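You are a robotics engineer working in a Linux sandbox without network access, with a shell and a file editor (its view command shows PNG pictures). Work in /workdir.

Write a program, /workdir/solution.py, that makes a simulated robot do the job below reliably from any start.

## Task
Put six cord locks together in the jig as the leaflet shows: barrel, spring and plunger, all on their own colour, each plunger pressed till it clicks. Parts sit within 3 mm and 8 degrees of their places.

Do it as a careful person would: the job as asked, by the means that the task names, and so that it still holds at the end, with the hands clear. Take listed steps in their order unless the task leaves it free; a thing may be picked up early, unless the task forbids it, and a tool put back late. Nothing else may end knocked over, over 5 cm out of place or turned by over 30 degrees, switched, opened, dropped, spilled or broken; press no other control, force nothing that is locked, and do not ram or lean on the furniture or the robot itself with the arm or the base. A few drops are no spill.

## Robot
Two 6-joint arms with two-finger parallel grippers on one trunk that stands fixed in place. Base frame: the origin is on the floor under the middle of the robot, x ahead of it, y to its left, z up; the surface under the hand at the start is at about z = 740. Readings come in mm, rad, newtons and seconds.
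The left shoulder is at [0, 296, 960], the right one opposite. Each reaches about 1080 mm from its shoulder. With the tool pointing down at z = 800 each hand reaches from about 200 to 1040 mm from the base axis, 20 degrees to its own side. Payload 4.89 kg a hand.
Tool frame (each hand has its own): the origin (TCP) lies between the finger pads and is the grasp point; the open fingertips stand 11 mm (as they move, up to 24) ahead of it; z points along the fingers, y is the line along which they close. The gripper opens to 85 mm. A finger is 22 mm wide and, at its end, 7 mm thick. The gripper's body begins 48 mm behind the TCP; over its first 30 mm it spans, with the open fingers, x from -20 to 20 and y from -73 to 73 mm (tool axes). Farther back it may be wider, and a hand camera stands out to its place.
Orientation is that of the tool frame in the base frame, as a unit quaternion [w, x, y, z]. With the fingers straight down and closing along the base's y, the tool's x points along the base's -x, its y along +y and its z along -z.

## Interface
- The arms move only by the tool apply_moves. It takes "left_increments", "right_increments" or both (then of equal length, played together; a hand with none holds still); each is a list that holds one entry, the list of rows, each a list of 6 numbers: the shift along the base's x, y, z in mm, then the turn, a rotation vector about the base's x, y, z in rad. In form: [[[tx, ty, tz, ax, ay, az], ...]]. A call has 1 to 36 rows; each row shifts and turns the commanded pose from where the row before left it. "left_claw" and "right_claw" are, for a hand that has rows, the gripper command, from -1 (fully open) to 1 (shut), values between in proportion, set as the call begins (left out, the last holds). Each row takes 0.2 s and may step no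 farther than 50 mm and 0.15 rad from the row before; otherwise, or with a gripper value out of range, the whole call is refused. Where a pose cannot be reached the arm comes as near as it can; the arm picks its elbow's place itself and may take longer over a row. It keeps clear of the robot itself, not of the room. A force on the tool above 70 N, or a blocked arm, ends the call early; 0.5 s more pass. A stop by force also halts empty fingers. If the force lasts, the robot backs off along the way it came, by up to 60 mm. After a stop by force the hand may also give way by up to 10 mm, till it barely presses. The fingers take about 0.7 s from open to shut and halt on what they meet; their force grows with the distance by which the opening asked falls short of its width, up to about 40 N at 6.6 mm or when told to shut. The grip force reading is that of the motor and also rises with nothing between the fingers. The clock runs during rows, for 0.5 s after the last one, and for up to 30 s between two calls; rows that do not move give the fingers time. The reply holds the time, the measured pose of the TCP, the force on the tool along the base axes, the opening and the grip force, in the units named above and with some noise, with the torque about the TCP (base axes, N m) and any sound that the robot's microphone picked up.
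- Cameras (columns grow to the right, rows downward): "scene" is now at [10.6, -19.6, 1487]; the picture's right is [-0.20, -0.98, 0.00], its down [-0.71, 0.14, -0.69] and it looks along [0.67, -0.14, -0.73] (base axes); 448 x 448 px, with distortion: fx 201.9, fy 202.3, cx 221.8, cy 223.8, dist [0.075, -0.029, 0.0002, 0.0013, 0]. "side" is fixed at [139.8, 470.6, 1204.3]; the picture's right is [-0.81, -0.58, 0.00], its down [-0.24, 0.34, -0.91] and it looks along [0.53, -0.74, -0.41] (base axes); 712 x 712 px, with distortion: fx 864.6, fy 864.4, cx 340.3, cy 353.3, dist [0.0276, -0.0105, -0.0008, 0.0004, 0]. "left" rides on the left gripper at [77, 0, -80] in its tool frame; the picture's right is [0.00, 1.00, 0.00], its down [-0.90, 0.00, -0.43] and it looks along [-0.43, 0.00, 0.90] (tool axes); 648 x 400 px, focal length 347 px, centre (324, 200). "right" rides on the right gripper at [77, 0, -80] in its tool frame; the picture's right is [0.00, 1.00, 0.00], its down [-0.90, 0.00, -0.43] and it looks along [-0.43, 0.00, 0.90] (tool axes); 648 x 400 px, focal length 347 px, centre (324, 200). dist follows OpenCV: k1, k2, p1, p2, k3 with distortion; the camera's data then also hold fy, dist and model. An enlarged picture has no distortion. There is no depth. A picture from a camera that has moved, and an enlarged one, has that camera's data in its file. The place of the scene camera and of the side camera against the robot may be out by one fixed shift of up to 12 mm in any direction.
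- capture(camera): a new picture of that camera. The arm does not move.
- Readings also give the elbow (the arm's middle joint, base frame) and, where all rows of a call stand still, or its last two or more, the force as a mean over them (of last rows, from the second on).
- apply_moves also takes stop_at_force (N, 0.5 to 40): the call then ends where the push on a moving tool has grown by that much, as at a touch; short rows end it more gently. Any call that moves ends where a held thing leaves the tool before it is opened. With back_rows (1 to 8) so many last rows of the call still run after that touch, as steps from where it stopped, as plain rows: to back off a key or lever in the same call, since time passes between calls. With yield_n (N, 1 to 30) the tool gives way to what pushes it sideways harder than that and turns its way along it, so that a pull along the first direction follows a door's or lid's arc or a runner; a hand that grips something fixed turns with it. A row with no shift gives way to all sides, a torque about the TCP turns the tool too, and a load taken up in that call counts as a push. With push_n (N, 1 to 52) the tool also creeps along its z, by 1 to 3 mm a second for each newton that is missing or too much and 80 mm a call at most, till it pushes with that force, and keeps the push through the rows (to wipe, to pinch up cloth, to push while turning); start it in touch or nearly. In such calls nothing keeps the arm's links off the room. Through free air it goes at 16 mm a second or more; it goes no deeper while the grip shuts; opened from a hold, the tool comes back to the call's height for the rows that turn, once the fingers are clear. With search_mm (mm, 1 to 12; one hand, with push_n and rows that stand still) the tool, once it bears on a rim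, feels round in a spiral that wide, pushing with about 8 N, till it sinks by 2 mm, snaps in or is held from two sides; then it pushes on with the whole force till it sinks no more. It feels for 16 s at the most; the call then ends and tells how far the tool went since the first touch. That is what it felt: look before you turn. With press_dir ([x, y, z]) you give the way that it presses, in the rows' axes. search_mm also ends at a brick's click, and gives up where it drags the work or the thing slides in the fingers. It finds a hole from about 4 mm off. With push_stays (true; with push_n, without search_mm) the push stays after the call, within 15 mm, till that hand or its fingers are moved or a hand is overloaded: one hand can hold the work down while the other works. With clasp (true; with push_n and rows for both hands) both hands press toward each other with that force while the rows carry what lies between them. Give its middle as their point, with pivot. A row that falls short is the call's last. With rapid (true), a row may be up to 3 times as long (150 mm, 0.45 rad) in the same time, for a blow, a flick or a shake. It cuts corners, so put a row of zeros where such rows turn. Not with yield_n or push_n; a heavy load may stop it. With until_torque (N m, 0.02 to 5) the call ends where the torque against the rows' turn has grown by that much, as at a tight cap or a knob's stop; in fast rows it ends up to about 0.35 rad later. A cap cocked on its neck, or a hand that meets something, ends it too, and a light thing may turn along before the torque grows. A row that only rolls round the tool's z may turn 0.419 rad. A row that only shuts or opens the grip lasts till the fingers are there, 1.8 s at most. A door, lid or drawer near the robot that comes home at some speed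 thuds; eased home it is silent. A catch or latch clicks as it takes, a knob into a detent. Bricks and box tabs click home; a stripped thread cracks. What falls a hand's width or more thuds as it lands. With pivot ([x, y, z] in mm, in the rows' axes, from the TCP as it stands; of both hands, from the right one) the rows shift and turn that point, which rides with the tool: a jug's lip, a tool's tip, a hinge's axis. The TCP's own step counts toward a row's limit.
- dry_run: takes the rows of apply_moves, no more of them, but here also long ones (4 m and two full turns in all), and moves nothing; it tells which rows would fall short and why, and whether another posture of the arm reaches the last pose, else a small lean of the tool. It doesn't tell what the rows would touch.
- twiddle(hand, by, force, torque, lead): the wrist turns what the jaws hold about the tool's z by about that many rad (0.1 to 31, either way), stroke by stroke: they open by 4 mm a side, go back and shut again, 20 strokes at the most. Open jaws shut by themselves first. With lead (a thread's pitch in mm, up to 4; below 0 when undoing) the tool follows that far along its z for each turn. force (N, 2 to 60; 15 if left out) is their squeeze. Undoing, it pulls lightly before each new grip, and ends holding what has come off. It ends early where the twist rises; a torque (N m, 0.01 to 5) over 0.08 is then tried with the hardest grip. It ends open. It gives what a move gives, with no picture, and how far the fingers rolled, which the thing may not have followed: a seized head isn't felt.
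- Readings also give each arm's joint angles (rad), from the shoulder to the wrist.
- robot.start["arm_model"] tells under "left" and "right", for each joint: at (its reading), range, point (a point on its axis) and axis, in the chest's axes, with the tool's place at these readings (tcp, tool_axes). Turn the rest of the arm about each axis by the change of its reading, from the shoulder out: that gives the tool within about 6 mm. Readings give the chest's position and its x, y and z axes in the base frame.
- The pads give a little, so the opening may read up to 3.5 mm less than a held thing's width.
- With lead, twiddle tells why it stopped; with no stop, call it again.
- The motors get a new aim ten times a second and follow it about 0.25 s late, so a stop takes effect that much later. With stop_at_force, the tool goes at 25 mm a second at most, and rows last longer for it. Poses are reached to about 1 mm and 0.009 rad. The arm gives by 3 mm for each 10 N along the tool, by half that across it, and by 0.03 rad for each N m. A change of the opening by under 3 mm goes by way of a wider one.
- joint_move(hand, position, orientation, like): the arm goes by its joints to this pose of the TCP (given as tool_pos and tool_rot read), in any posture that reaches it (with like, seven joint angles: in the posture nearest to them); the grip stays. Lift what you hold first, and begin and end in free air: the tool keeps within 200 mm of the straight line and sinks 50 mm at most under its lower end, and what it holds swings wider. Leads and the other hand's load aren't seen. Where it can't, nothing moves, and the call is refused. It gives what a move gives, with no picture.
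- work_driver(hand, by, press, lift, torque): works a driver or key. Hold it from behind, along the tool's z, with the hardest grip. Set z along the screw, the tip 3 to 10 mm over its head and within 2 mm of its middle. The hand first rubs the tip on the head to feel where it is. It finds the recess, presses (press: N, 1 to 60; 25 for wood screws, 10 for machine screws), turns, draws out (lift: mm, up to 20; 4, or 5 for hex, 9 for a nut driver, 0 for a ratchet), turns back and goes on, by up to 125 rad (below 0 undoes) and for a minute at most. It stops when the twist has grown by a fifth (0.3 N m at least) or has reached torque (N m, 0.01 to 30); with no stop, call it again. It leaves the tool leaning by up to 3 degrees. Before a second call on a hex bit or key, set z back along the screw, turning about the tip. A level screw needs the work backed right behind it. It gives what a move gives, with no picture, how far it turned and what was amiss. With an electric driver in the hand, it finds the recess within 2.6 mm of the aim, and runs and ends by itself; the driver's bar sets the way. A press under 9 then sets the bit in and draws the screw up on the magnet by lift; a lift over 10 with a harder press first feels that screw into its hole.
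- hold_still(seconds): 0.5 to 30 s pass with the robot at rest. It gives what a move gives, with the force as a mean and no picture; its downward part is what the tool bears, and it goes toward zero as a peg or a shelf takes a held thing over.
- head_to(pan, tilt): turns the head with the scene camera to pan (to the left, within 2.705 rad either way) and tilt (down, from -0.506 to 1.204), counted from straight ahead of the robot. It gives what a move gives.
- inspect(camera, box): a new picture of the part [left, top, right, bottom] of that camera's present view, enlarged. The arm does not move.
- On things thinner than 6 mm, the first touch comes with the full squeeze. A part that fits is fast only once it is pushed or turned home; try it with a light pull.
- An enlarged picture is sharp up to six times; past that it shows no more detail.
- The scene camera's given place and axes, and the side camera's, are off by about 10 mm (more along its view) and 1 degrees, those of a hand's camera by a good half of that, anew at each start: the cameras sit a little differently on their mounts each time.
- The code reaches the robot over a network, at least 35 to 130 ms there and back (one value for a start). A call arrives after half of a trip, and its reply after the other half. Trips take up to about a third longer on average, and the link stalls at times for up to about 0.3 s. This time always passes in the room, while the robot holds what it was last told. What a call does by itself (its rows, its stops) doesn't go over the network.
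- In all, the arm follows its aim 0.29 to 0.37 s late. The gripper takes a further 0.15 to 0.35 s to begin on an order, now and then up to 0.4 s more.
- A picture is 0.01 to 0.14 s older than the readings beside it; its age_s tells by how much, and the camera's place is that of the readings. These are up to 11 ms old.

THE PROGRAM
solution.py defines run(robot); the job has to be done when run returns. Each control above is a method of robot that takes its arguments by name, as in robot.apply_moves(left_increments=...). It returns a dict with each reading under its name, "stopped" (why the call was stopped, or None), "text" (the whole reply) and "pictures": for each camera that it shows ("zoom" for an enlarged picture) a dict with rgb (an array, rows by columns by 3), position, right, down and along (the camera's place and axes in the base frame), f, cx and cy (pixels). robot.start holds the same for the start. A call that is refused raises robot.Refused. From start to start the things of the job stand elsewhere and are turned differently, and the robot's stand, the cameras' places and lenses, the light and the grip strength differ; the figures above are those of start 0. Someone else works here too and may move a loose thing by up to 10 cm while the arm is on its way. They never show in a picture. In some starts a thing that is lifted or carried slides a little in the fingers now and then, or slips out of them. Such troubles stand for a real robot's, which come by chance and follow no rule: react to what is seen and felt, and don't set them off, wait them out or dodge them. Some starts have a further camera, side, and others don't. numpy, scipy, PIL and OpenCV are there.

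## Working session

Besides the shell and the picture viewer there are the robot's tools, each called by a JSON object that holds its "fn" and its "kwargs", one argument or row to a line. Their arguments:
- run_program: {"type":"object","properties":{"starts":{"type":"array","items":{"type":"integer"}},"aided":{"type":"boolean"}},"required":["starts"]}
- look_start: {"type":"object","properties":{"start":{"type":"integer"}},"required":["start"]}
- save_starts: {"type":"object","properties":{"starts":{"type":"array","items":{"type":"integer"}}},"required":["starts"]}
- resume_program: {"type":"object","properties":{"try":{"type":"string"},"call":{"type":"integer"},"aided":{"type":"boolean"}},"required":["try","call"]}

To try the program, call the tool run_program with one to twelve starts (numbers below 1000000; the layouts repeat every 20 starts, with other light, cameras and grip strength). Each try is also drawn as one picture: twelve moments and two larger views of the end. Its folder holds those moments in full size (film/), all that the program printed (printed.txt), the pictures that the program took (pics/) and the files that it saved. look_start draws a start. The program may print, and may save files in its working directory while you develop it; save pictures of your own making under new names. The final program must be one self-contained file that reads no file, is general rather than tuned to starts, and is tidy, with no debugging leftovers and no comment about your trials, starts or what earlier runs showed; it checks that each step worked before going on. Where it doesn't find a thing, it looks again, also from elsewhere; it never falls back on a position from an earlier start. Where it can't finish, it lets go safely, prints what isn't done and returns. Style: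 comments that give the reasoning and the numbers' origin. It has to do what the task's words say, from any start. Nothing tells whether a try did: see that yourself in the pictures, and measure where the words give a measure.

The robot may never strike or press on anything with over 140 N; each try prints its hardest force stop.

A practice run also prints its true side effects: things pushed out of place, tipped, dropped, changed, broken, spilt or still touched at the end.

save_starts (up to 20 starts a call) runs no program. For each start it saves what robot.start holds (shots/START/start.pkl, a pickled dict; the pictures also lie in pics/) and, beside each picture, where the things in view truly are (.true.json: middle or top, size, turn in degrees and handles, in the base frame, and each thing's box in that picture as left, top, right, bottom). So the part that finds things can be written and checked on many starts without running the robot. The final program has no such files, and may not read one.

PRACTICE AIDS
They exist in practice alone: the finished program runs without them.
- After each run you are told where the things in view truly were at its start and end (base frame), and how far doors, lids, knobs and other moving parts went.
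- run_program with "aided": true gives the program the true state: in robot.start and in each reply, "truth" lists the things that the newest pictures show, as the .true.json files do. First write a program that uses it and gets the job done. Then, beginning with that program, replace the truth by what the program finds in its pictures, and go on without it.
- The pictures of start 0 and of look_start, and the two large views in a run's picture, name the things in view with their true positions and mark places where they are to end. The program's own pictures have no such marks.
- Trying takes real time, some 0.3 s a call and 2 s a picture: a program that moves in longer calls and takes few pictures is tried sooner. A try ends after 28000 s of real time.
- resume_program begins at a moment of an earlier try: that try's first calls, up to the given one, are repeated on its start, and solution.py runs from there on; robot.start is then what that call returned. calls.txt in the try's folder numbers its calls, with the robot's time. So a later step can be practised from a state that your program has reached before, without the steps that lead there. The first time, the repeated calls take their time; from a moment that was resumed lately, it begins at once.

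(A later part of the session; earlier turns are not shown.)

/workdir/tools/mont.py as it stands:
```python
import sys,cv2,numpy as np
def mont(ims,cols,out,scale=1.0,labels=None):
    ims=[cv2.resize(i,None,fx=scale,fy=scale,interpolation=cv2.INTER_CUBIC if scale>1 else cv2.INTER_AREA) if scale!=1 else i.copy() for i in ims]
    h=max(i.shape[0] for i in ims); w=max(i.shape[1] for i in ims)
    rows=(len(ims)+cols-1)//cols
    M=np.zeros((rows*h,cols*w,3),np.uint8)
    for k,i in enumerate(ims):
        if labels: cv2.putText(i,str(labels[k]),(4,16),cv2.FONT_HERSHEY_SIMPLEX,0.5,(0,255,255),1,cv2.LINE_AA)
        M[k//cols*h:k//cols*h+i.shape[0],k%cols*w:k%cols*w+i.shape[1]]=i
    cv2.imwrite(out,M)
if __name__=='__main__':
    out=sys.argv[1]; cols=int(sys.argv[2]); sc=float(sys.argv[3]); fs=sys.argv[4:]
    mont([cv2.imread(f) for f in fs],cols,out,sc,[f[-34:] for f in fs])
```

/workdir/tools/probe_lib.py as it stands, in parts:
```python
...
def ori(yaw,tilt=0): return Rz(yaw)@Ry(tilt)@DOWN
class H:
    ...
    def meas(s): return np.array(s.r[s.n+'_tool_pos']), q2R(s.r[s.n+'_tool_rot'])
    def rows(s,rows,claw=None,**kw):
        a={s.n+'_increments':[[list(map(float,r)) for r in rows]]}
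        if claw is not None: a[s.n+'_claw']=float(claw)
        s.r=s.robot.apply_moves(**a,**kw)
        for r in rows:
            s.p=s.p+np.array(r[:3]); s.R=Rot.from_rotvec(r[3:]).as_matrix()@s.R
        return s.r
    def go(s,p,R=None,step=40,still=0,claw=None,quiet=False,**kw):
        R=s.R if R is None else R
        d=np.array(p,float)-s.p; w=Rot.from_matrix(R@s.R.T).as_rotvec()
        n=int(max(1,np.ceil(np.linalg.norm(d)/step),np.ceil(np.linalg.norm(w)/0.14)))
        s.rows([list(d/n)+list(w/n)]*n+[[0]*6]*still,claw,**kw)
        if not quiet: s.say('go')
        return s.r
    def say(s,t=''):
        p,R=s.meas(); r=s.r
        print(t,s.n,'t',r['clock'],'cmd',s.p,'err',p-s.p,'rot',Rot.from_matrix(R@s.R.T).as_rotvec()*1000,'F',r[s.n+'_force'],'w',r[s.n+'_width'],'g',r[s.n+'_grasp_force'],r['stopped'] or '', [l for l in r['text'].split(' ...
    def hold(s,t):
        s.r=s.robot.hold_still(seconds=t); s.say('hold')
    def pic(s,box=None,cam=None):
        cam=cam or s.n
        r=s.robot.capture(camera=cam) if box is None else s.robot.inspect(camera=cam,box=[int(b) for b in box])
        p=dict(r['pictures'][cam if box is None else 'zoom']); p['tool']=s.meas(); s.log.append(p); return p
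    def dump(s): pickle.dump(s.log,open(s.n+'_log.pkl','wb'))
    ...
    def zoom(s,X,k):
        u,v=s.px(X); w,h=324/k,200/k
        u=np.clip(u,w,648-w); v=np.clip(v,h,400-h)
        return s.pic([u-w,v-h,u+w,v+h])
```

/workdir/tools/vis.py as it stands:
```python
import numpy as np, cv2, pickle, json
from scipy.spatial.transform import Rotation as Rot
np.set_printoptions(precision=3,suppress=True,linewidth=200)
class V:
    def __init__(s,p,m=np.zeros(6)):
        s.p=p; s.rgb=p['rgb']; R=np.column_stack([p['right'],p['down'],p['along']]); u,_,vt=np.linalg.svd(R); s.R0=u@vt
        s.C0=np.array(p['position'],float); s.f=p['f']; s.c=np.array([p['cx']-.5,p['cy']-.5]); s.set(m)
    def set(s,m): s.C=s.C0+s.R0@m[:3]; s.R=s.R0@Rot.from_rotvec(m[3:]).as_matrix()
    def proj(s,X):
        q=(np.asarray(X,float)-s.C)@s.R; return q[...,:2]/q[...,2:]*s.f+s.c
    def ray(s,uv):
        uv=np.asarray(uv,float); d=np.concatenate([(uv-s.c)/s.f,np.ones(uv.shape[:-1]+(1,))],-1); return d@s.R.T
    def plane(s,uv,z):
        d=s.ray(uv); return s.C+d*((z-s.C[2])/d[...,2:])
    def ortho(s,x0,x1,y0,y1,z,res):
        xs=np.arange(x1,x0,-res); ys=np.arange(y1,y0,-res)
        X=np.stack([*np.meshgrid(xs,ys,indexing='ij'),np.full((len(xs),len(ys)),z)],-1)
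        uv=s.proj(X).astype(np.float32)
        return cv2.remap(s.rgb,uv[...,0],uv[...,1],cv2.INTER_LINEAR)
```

View /workdir/tmp/m1.png

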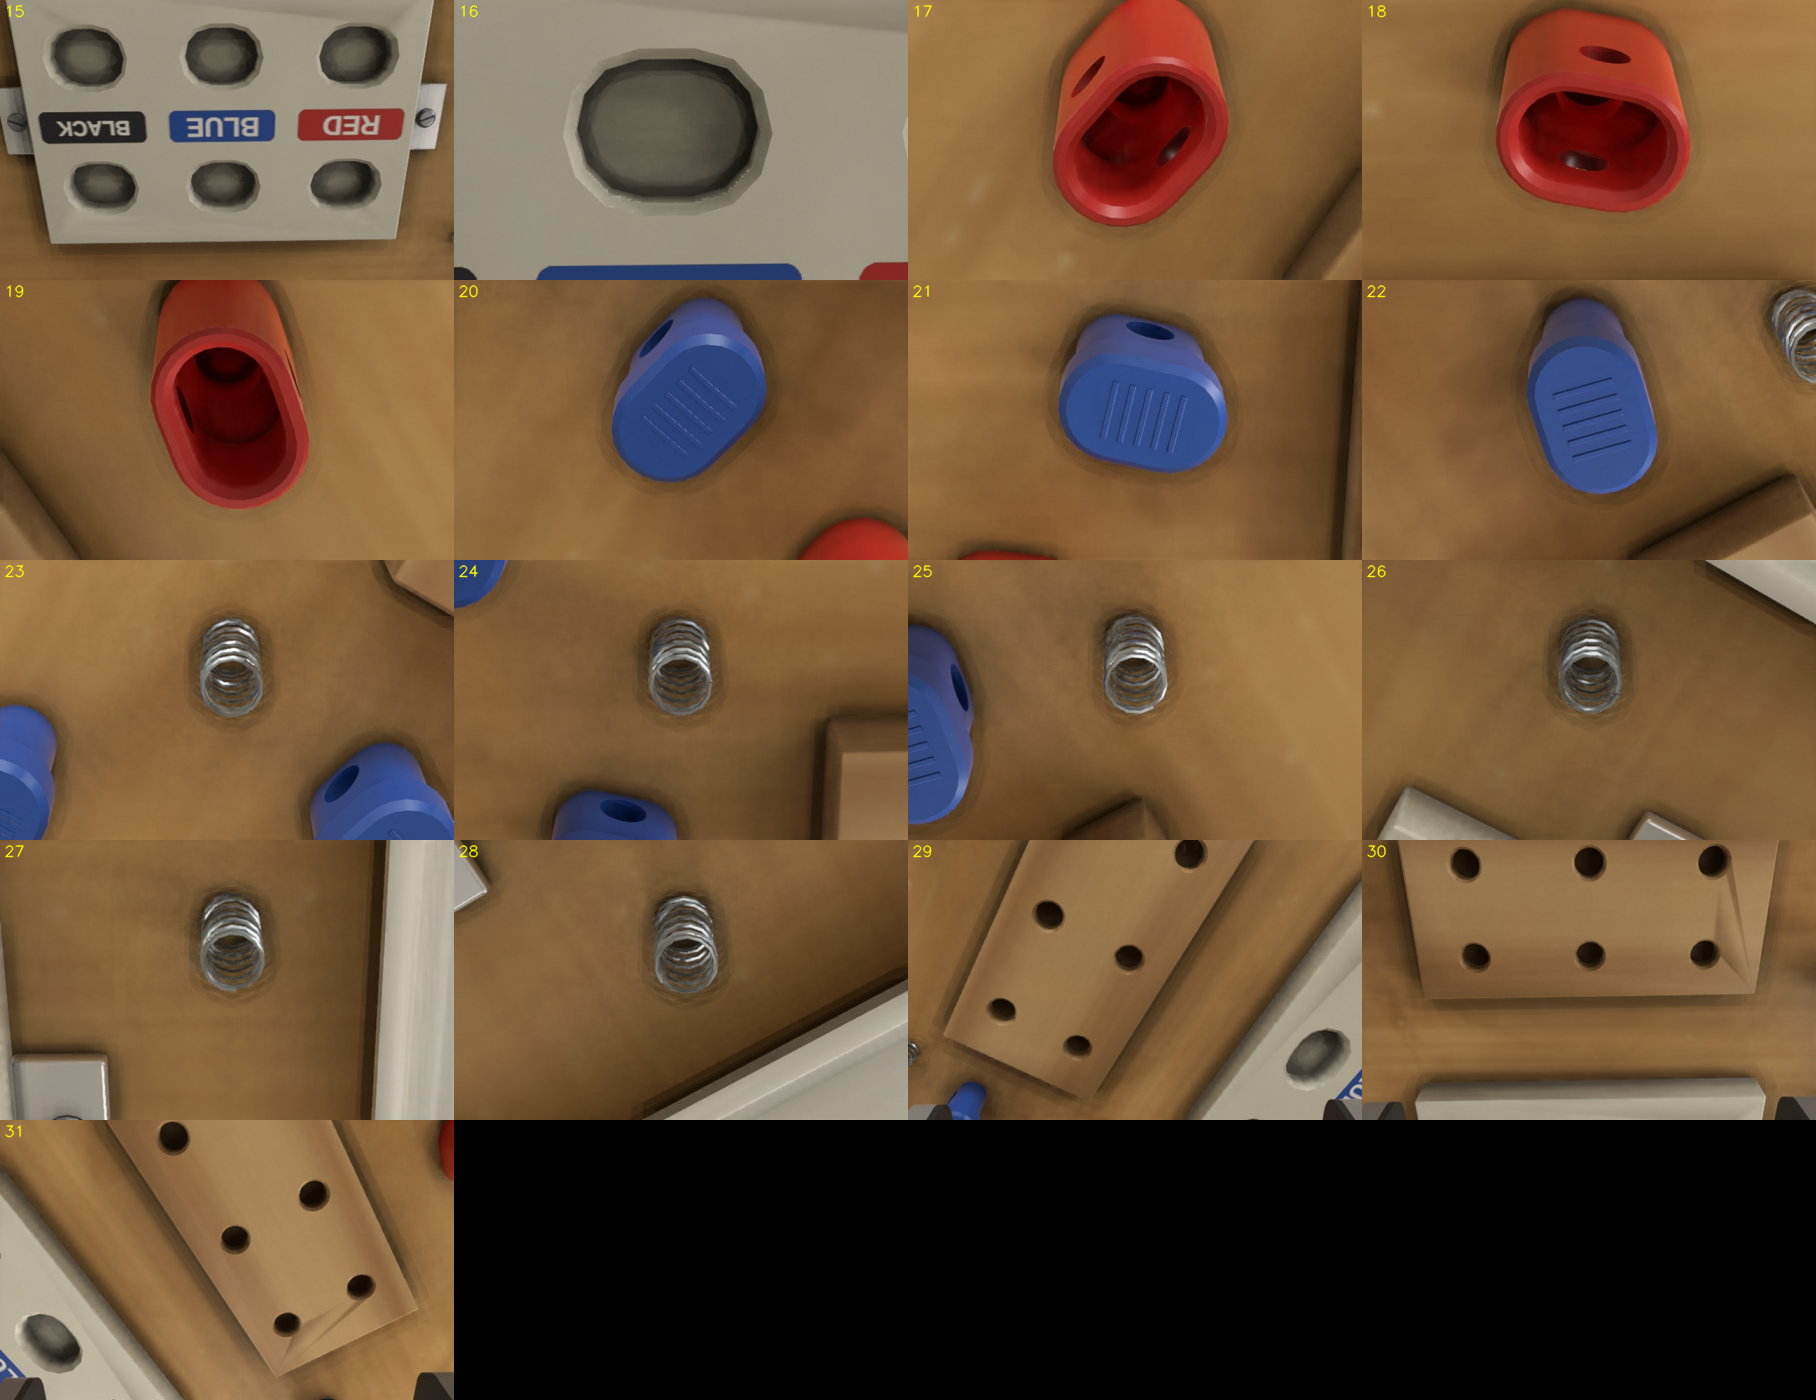

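View /workdir/tmp/m2.png

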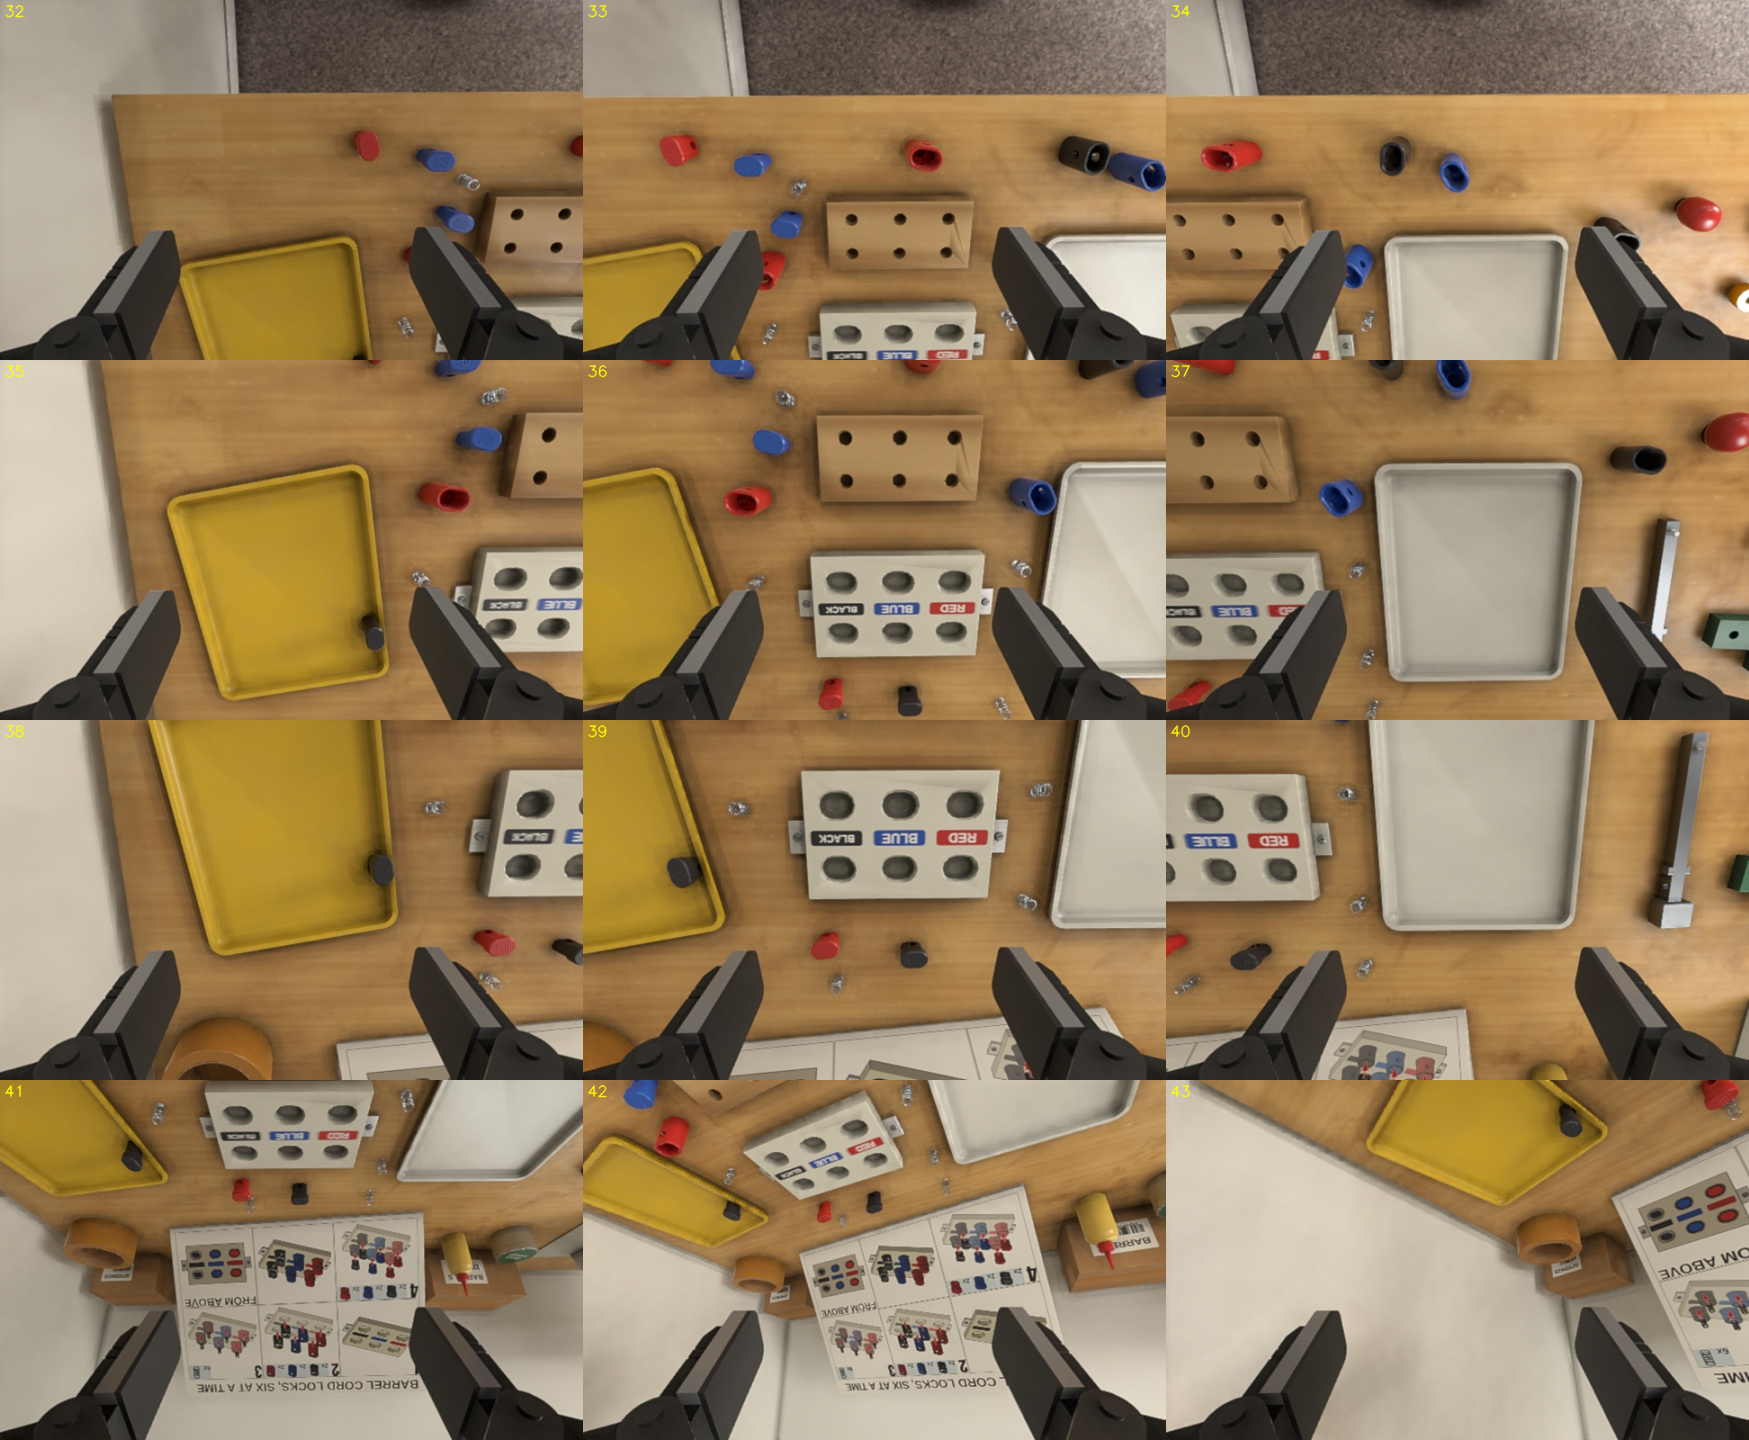

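```bash
cd /workdir; cat > tools/ba0.py <<'E'
import sys; sys.path.insert(0,'tools')
from vis import *
from mont import mont
from scipy.optimize import least_squares
L=pickle.load(open('runs/004_start0/right_log.pkl','rb'))
Vs=[V(p) for p in L[:16]]
m=np.zeros(6); z=758.; res=0.25
x0,x1,y0,y1=680,800,-320,-140
for it in range(4):
    for v in Vs: v.set(m)
    O=[cv2.cvtColor(v.ortho(x0,x1,y0,y1,z,res),cv2.COLOR_RGB2GRAY).astype(np.float32) for v in Vs]
    ref=O[15]
    pts=[(740,-280),(740,-230),(740,-180),(740,-290),(740,-170)]
    obs=[]
    for j,(x,y) in enumerate(pts):
        r,c=int((x1-x)/res),int((y1-y)/res); h,w=40,(80 if j<3 else 36)
        T=ref[r-h:r+h,c-w:c+w]
        for i,o in enumerate(O):
            S=60 if it==0 else 20
            cc=cv2.matchTemplate(o[r-h-S:r+h+S,max(0,c-w-S):c+w+S],T,cv2.TM_CCOEFF_NORMED)
            a,b=np.unravel_index(cc.argmax(),cc.shape)
            if cc.max()<0.8 or min(a,b)==0 or a==cc.shape[0]-1 or b==cc.shape[1]-1: continue
            da=(cc[a-1,b]-cc[a+1,b])/(2*(cc[a-1,b]-2*cc[a,b]+cc[a+1,b])); db=(cc[a,b-1]-cc[a,b+1])/(2*(cc[a,b-1]-2*cc[a,b]+cc[a,b+1]))
            X=np.array([x-(a+da-S)*res,y-(b+db-(c-w-max(0,c-w-S)))*res,z])
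            obs.append((i,j,Vs[i].proj(X)))
    def f(q):
        for v in Vs: v.set(q[:6])
        P=q[7:].reshape(-1,2)
        return np.concatenate([Vs[i].plane(uv,q[6])[:2]-P[j] for i,j,uv in obs])
    s=least_squares(f,np.r_[m,z,np.ravel(pts)],x_scale=[1,1,1,.005,.005,.005]+[1]*11,loss='soft_l1',f_scale=0.3)
    m=s.x[:6]; z=s.x[6]; r=f(s.x)
    print(len(obs),m[:3],np.degrees(m[3:]),z,'rms',r.std(), np.sqrt(np.diag(np.linalg.inv(s.jac.T@s.jac)))[:7]*0.1)
r=r.reshape(-1,2)
for i in range(16): print(i,np.mean([r[k] for k,o in enumerate(obs) if o[0]==i],0))
np.save('tmp/m0.npy',np.r_[m,z])
for v in Vs: v.set(m)
O=np.median([v.ortho(680,800,-330,-130,z,0.125) for v in Vs],0).astype(np.uint8)
cv2.imwrite('tmp/o.png',O[:,:,::-1])
E
python3 tools/ba0.py
```

```text
75 [-2.018  4.675  1.688] [-0.342  0.43   0.869] 756.5201867194614 rms 0.12241668563564063 [0.106 0.133 0.455 0.    0.001 0.003 0.065]
75 [-2.027  4.713  1.629] [-0.334  0.417  0.938] 756.443073399323 rms 0.11316447318419028 [0.106 0.134 0.448 0.    0.001 0.003 0.063]
75 [-2.03   4.72   1.614] [-0.333  0.415  0.949] 756.4391558501054 rms 0.11352670299219288 [0.106 0.134 0.448 0.    0.001 0.003 0.064]
75 [-2.03   4.72   1.617] [-0.333  0.415  0.95 ] 756.4388263432439 rms 0.11357710187496865 [0.106 0.134 0.448 0.    0.001 0.003 0.064]
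0 [0.152 0.11 ]
1 [-0.051 -0.092]
2 [-0.047 -0.095]
3 [-0.259 -0.009]
4 [-0.062  0.143]
5 [-0.066  0.013]
6 [ 0.074 -0.208]
7 [ 0.002 -0.035]
8 [-0.    -0.032]
9 [0.031 0.053]
10 [0.099 0.1  ]
11 [-0.043  0.037]
12 [-0.127  0.1  ]
13 [-0.103 -0.002]
14 [ 0.212 -0.019]
15 [0.2   0.007]
```

View /workdir/tmp/o.png

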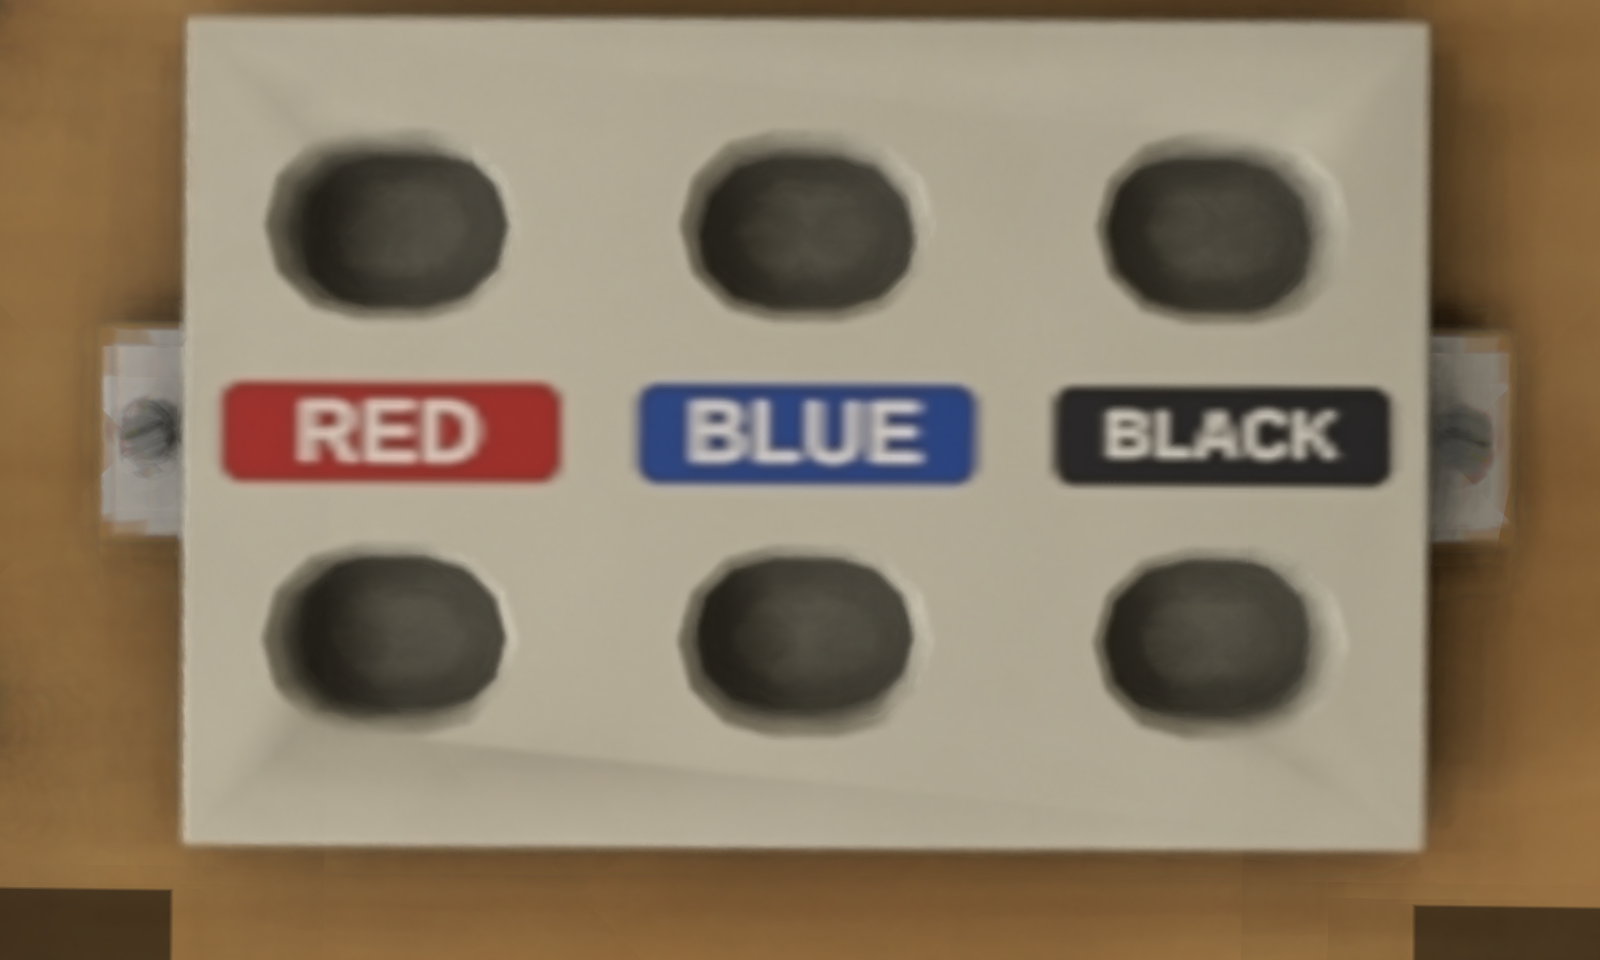

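```bash
cd /workdir; python3 - <<'E'
import sys; sys.path.insert(0,'tools')
from vis import *
from mont import mont
L=pickle.load(open('runs/004_start0/right_log.pkl','rb'))
L3=pickle.load(open('runs/003_start0/right_log.pkl','rb'))
m=np.load('tmp/m0.npy')[:6]
def grid(o,res,step=5):
    o=o[:,:,::-1].copy(); n=o.shape[0]
    for k in range(-10,11):
        c=int(round(n/2+k*step/res))
        if 0<=c<n:
            o[c,::6]=(0,255,0); o[::6,c]=(0,255,0)
    return o
def o(p,x,y,z,h=20,res=1/15): return grid(V(p,m).ortho(x-h,x+h,y-h,y+h,z,res),res)
ims=[o(L[16],719.7,-230.5,756.3),o(L3[0],533,-212,776),o(L[18],533,-212,776),o(L[21],596,-332,768),o(L[24],563,-320,760),o(L[30],615,-230,756)]
mont(ims,3,'tmp/m1.png')
from scipy.optimize import least_squares
def tri(obs):
    A=np.zeros((3,3));b=np.zeros(3)
    for v,uv in obs:
        d=v.ray(uv); d/=np.linalg.norm(d); P=np.eye(3)-np.outer(d,d); A+=P;b+=P@v.C
    return np.linalg.solve(A,b)
Vs=[V(p,m) for p in L]
# block holes
for i in (29,30,31):
    g=Vs[i].rgb.sum(2); n,l,st,ce=cv2.connectedComponentsWithStats((g<130).astype(np.uint8))
    for k in range(1,n):
        if 500<st[k,4]<2500: print(i,st[k],[Vs[i].plane(ce[k],z)[:2] for z in (752,756,760)])
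# leaflet corners
k=1/0.9
print('leaflet', tri([(Vs[41],(170*k,(1228-1080)*k)),(Vs[42],((801-583)*k,(1251-1080)*k))]), tri([(Vs[41],(423*k,(1213-1080)*k)),(Vs[42],((1024-583)*k,(1186-1080)*k))]), tri([(Vs[41],(188*k,(1398-1080)*k)),(Vs[42],((846-583)*k,(1397-1080)*k))]))
print('corner',Vs[32].plane((112*k,96*k),740),Vs[38].plane((133*k,(950-720)*k),740))
print('foot',Vs[41].plane((170*k,148*k),740),Vs[41].plane((423*k,133*k),740))
E
```

```text
29 [ 382    0   41   40 1351] [array([ 628.249, -186.859]), array([ 627.579, -186.714]), array([ 626.908, -186.568])]
29 [ 184   88   37   37 1100] [array([ 593.632, -230.846]), array([ 593.719, -229.738]), array([ 593.805, -228.631])]
29 [297 151  38  34 965] [array([ 628.042, -231.003]), array([ 627.376, -229.892]), array([ 626.711, -228.781])]
29 [117 227  36  30 796] [array([ 593.379, -275.347]), array([ 593.471, -273.266]), array([ 593.564, -271.185])]
29 [226 280  34  27 729] [array([ 627.94, -275.69]), array([ 627.276, -273.602]), array([ 626.613, -271.513])]
29 [593 371  35  29 647] [array([ 746.826, -250.612]), array([ 743.562, -249.072]), array([ 740.298, -247.532])]
30 [ 481    8   41   44 1374] [array([ 594.221, -185.92 ]), array([ 593.671, -186.977]), array([ 593.122, -188.034])]
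30 [ 50  11  33 187 752] [array([ 610.781, -298.884]), array([ 609.869, -297.465]), array([ 608.956, -296.046])]
30 [ 304   11   41   43 1367] [array([ 593.848, -230.558]), array([ 593.307, -230.637]), array([ 592.765, -230.715])]
30 [ 129   13   39   41 1233] [array([ 593.53 , -274.839]), array([ 592.996, -273.947]), array([ 592.461, -273.055])]
30 [ 470  144   38   36 1059] [array([ 628.825, -185.981]), array([ 627.517, -187.037]), array([ 626.209, -188.093])]
30 [ 307  146   38   36 1045] [array([ 628.45 , -230.593]), array([ 627.15 , -230.671]), array([ 625.851, -230.748])]
30 [ 145  148   37   36 1026] [array([ 628.257, -275.133]), array([ 626.961, -274.235]), array([ 625.665, -273.336])]
30 [ 590  367   49   33 1112] [array([ 705.132, -139.42 ]), array([ 702.151, -141.497]), array([ 699.17 , -143.573])]
31 [626   0  20  66 504] [array([ 543.824, -225.222]), array([ 545.085, -226.583]), array([ 546.346, -227.944])]
31 [ 228    3   41   43 1360] [array([ 628.086, -274.717]), array([ 627.512, -275.001]), array([ 626.938, -275.284])]
31 [ 428   87   39   38 1154] [array([ 593.95 , -229.878]), array([ 594.12 , -231.138]), array([ 594.29 , -232.398])]
31 [ 317  152   37   34 1011] [array([ 628.383, -230.06 ]), array([ 627.803, -231.316]), array([ 627.223, -232.572])]
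31 [497 221  36  32 866] [array([ 594.105, -185.098]), array([ 594.271, -187.333]), array([ 594.438, -189.568])]
31 [393 276  34  28 758] [array([ 628.661, -185.34 ]), array([ 628.075, -187.57 ]), array([ 627.489, -189.799])]
31 [ 73 316  41  30 606] [array([ 718.971, -222.093]), array([ 716.419, -223.523]), array([ 713.866, -224.952])]
31 [ 591  361   54   39 1431] [array([ 587.609, -119.666]), array([ 587.916, -123.325]), array([ 588.224, -126.985])]
leaflet [ 973.627 -441.054  733.941] [921.374 -16.7   746.017] [1154.046 -431.667 1009.868]
corner [ 486.855 -633.844  740.   ] [ 852.456 -636.303  740.   ]
foot [ 965.426 -437.322  740.   ] [929.755 -12.243 740.   ]
```

View /workdir/tmp/m1.png

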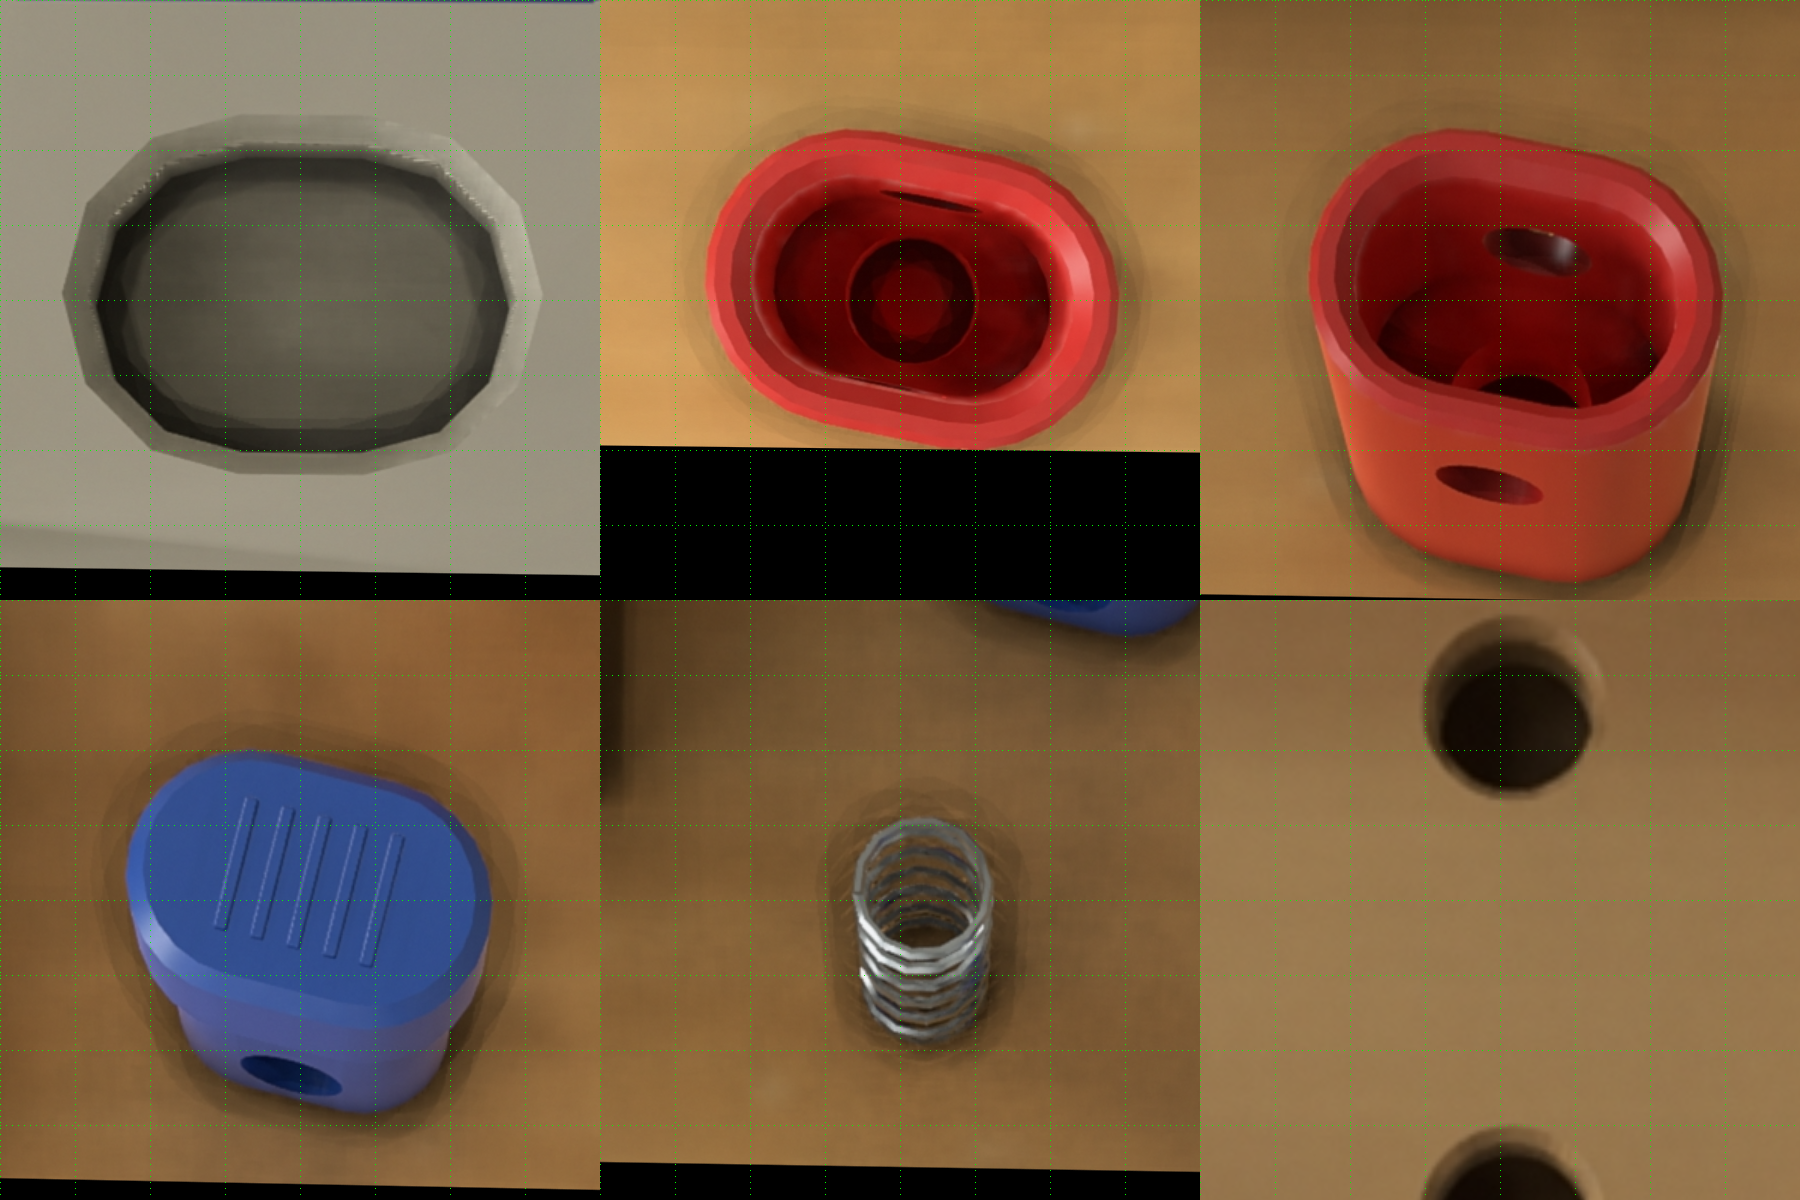

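```bash
cd /workdir
cat >> tools/probe_lib.py <<'E'
    def to(s,p,R=None,step=40,still=0,claw=None,n=None,quiet=False,**kw):
        s.p,R0=s.meas(); R=s.R if R is None else R; s.R=R0
        r=s.go(p,R,step,still,claw,quiet,**kw); s.R=R; return r
    def fine(s,p,R=None,tol=0.3):
        s.to(p,R,still=1,quiet=True)
        for i in range(4):
            if np.linalg.norm(s.meas()[0]-p)<tol: break
            s.to(p,R,quiet=True)
        s.say('fine%d'%i)
    def grip(s,w):
        s.rows([[0]*6],claw=max(-1,min(1,1-w/41.7))); s.say('grip')
    def touch(s,d,step=0.5,f=2):
        d=np.array(d,float); n=int(np.ceil(np.linalg.norm(d)/step))
        s.rows([list(d/n)+[0,0,0]]*n,stop_at_force=f); print('touch',s.meas()[0],s.r[s.n+'_force'],s.r['stopped'],s.r[s.n+'_width'])
    def side(s,X,k=5):
        c=s.robot.start['pictures']['side']; q=np.array(X)-c['position']; u=c['cx']+c['f']*(q@c['right'])/(q@c['along']); v=c['cy']+c['f']*(q@c['down'])/(q@c['along']); h=356/k
        u=np.clip(u,h,712-h); v=np.clip(v,h,712-h)
        return s.pic([u-h,v-h,u+h,v+h],'side')
E
cat tools/probe_lib.py > solution.py; cat >> solution.py <<'E'
def run(robot):
    L=H(robot,'left'); R=H(robot,'right')
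    L.go([500,350,1050])
    R.to([560,-520,850],ori(90))
    for w in (85,60,42,30,20,10,0):
        R.to([560,-520,768],ori(90)); R.grip(w); R.touch([0,0,-18]); R.hold(0.6)
    print(R.r['text'])
    R.to([560,-520,850],ori(90)); R.grip(36)
    R.to([533,-212,850],ori(-11-90+90+0)@np.eye(3) if False else ori(79))
    R.to([533,-212,810]); R.fine([533,-212,785]); R.pic(); R.grip(0); R.side([533,-212,770]); R.to([533,-212,850],still=1); R.pic(); R.zoom(R.meas()[0]+[0,0,-35],2.5)
    P=np.array([745-26,-230+52,0])
    R.to(P+[0,0,850],ori(89.6)); R.to(P+[0,0,812]); R.fine(P+[0,0,804]); R.zoom(R.meas()[0]+[0,0,-35],2.5); R.side(P+[0,0,770])
    R.touch([0,0,-18],0.5,8); print(R.r['text']); R.hold(0.6); R.side(P+[0,0,770])
    R.grip(30); R.to(P+[0,0,850],still=1); R.zoom(P+[0,0,770],3)
    R.grip(22)
    S=np.array([563,-320,0])
    R.to(S+[0,0,850],ori(0)); R.to(S+[0,0,800]); R.fine(S+[0,0,776]); R.zoom(S+[0,0,755],4); R.grip(4);R.to(S+[0,0,850],still=1); R.zoom(R.meas()[0]+[0,0,-30],4)
    R.to(P+[0,0,850],ori(89.6)); R.to(P+[0,0,830]); R.fine(P+[0,0,822]); R.side(P+[0,0,780]); R.touch([0,0,-15],0.5,2); R.side(P+[0,0,780]); R.grip(16);print(R.r['text'])
    R.to(P+[0,0,850],still=1); R.to(P+[0,70,830],still=1); R.zoom(P+[0,0,770],5)
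    R.grip(33)
    S=np.array([527,-417,0])
    R.to(P+[0,70,850]); R.to(S+[0,0,850],ori(14)); R.to(S+[0,0,800]); R.fine(S+[0,0,784]); R.grip(0); R.to(S+[0,0,850],still=1); R.zoom(R.meas()[0]+[0,0,-30],3)
    R.to(P+[0,0,850],ori(89.6)); R.to(P+[0,0,835]); R.fine(P+[0,0,828]); R.side(P+[0,0,780])
    for i in range(12):
        R.touch([0,0,-2],0.5,20); print([l for l in R.r['text'].split('\n') if not l.startswith(('left','right','chest','head','clock'))], set(R.r)-set(robot.start))
    R.side(P+[0,0,780])
    R.grip(28); R.to(P+[0,0,850],still=1); R.side(P+[0,0,780]); R.zoom(P+[0,0,780],3)
    R.dump()
E
```

```text
(no output)
```

{"fn": "run_program", "kwargs": {
  "starts": [0]
}}

```text
start 0: the program ran to its end; ended at 172 s after 121 calls; force stops 0; side effects: none; picture: runs/005_start0/film.png
truly, at the start (base frame, mm): lock barrel middle [642.0, -355.0, 758.0], turned -97.0 degrees; barrel spring middle [563.0, -320.0, 750.0], turned 96.0 degrees; lock barrel middle [640.0, -119.0, 758.0], turned 32.0 degrees; barrel spring middle [803.0, -114.0, 750.0], turned -146.0 degrees; lock barrel middle [611.0, 123.0, 758.0], turned -105.0 degrees; barrel spring middle [884.0, -288.0, 750.0], turned 89.0 degrees; lock barrel middle [533.0, -212.0, 758.0], turned 79.0 degrees; barrel spring middle [867.0, -115.0, 750.0], turned 60.0 degrees; lock barrel middle [549.0, -26.0, 758.0], turned 32.0 degrees; barrel spring middle [708.0, -115.0, 750.0], turned 7.0 degrees; lock barrel middle [534.0, -75.0, 758.0], turned 174.0 degrees; barrel spring middle [721.0, -361.0, 750.0], turned -30.0 degrees; oval plunger middle [841.0, -295.0, 754.0], turned 102.0 degrees; oval plunger middle [596.0, -332.0, 754.0], turned 76.0 degrees; oval plunger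 middle [770.0, -407.0, 758.0], turned 10.0 degrees; oval plunger middle [527.0, -417.0, 754.0], turned -166.0 degrees
truly, at the end (base frame, mm): lock barrel middle [642.0, -355.0, 758.0], turned -97.0 degrees; barrel spring middle [720.0, -178.0, 758.0], turned -160.0 degrees; lock barrel middle [640.0, -119.0, 758.0], turned 32.0 degrees; barrel spring middle [803.0, -114.0, 750.0], turned -146.0 degrees; lock barrel middle [611.0, 123.0, 758.0], turned -105.0 degrees; barrel spring middle [884.0, -288.0, 750.0], turned 89.0 degrees; lock barrel middle [719.0, -178.0, 764.0], turned 90.0 degrees; barrel spring middle [867.0, -115.0, 750.0], turned 60.0 degrees; lock barrel middle [549.0, -26.0, 758.0], turned 32.0 degrees; barrel spring middle [708.0, -115.0, 750.0], turned 7.0 degrees; lock barrel middle [534.0, -75.0, 758.0], turned 174.0 degrees; barrel spring middle [721.0, -361.0, 750.0], turned -30.0 degrees; oval plunger middle [841.0, -295.0, 754.0], turned 102.0 degrees; oval plunger middle [596.0, -332.0, 754.0], turned 76.0 degrees; oval plunger middle [770.0, -407.0, 758.0], turned 10.0 degrees; oval plunger middle [719.0, -178.0, 783.0], turned -90.0 degrees
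 39.6  []
go right t 140.6 cmd [ 527. -417.  850.] err [ 0.5 -1.4  1.7] rot [3.73 2.47 6.35] F [-0.2, 0.2, -0.4] w 16.8 g 40.0  []
go right t 143.4 cmd [ 719. -178.  850.] err [-1.3 -0.7 -1.4] rot [-1.43 -4.24 -4.33] F [0.0, 0.0, 0.8] w 16.8 g 39.8  []
go right t 144.4 cmd [ 719. -178.  835.] err [ 0.1 -0.3  0. ] rot [0.01 2.83 1.32] F [0.1, -0.6, -0.5] w 16.8 g 40.1  []
fine3 right t 149.2 cmd [ 719. -178.  828.] err [-0.1 -0.3  0.8] rot [0.01 2.83 1.32] F [-0.6, 0.7, 0.0] w 16.8 g 40.1  []
touch [ 718.3 -177.9  827.7] [0.0, 0.2, 0.7] None 16.8
['stops so far: 3'] {"right joints allow a turn about the tool's z of", 'stops so far'}
touch [ 719.3 -177.9  825.8] [0.1, -0.2, 0.7] None 16.8
['stops so far: 3'] {"right joints allow a turn about the tool's z of", 'stops so far'}
touch [ 719.3 -178.1  824. ] [-0.1, -0.1, 0.1] None 16.8
['stops so far: 3'] {"right joints allow a turn about the tool's z of", 'stops so far'}
touch [ 719.3 -178.   821.8] [-0.4, -0.2, -0.3] None 16.8
['stops so far: 3'] {"right joints allow a turn about the tool's z of", 'stops so far'}
touch [ 719.7 -177.2  819.8] [0.7, 0.5, 0.0] None 16.8
['stops so far: 3'] {"right joints allow a turn about the tool's z of", 'stops so far'}
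touch [ 718.2 -178.   817.7] [-0.6, -0.2, 0.9] None 16.8
['stops so far: 3'] {"right joints allow a turn about the tool's z of", 'stops so far'}
touch [ 718.6 -177.8  814.2] [0.0, -0.3, -0.5] None 16.8
['stops so far: 3'] {"right joints allow a turn about the tool's z of", 'stops so far'}
touch [ 719.5 -177.8  813.4] [0.2, -0.7, 0.6] None 16.8
['stops so far: 3'] {"right joints allow a turn about the tool's z of", 'stops so far'}
touch [ 719.4 -177.7  812.5] [-0.5, -0.2, 3.7] None 16.8
['stops so far: 3'] {"right joints allow a turn about the tool's z of", 'stops so far'}
touch [ 719.2 -177.7  811.6] [-1.2, -0.5, 5.3] None 16.8
['heard: snap', 'stops so far: 3'] {'heard', "right joints allow a turn about the tool's z of", 'stops so far'}
touch [ 719.2 -177.7  811.5] [-2.4, -1.2, 8.3] None 16.8
['stops so far: 3'] {"right joints allow a turn about the tool's z of", 'stops so far'}
touch [ 719.2 -177.7  811.4] [-3.6, -0.6, 11.9] None 16.8
['stops so far: 3'] {"right joints allow a turn about the tool's z of", 'stops so far'}
grip right t 170.1 cmd [ 719. -178.  804.] err [0.2 0.3 6.7] rot [ 5.64 -5.68 -4.33] F [0.3, 0.3, -0.7] w 28.5 g 0.0  []
go right t 171.2 cmd [ 719. -178.  850.] err [ 0.9 -0.6 -6.5] rot [-1.4   4.25  4.15] F [0.1, -0.4, 0.0] w 28.4 g 0.1  []
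```

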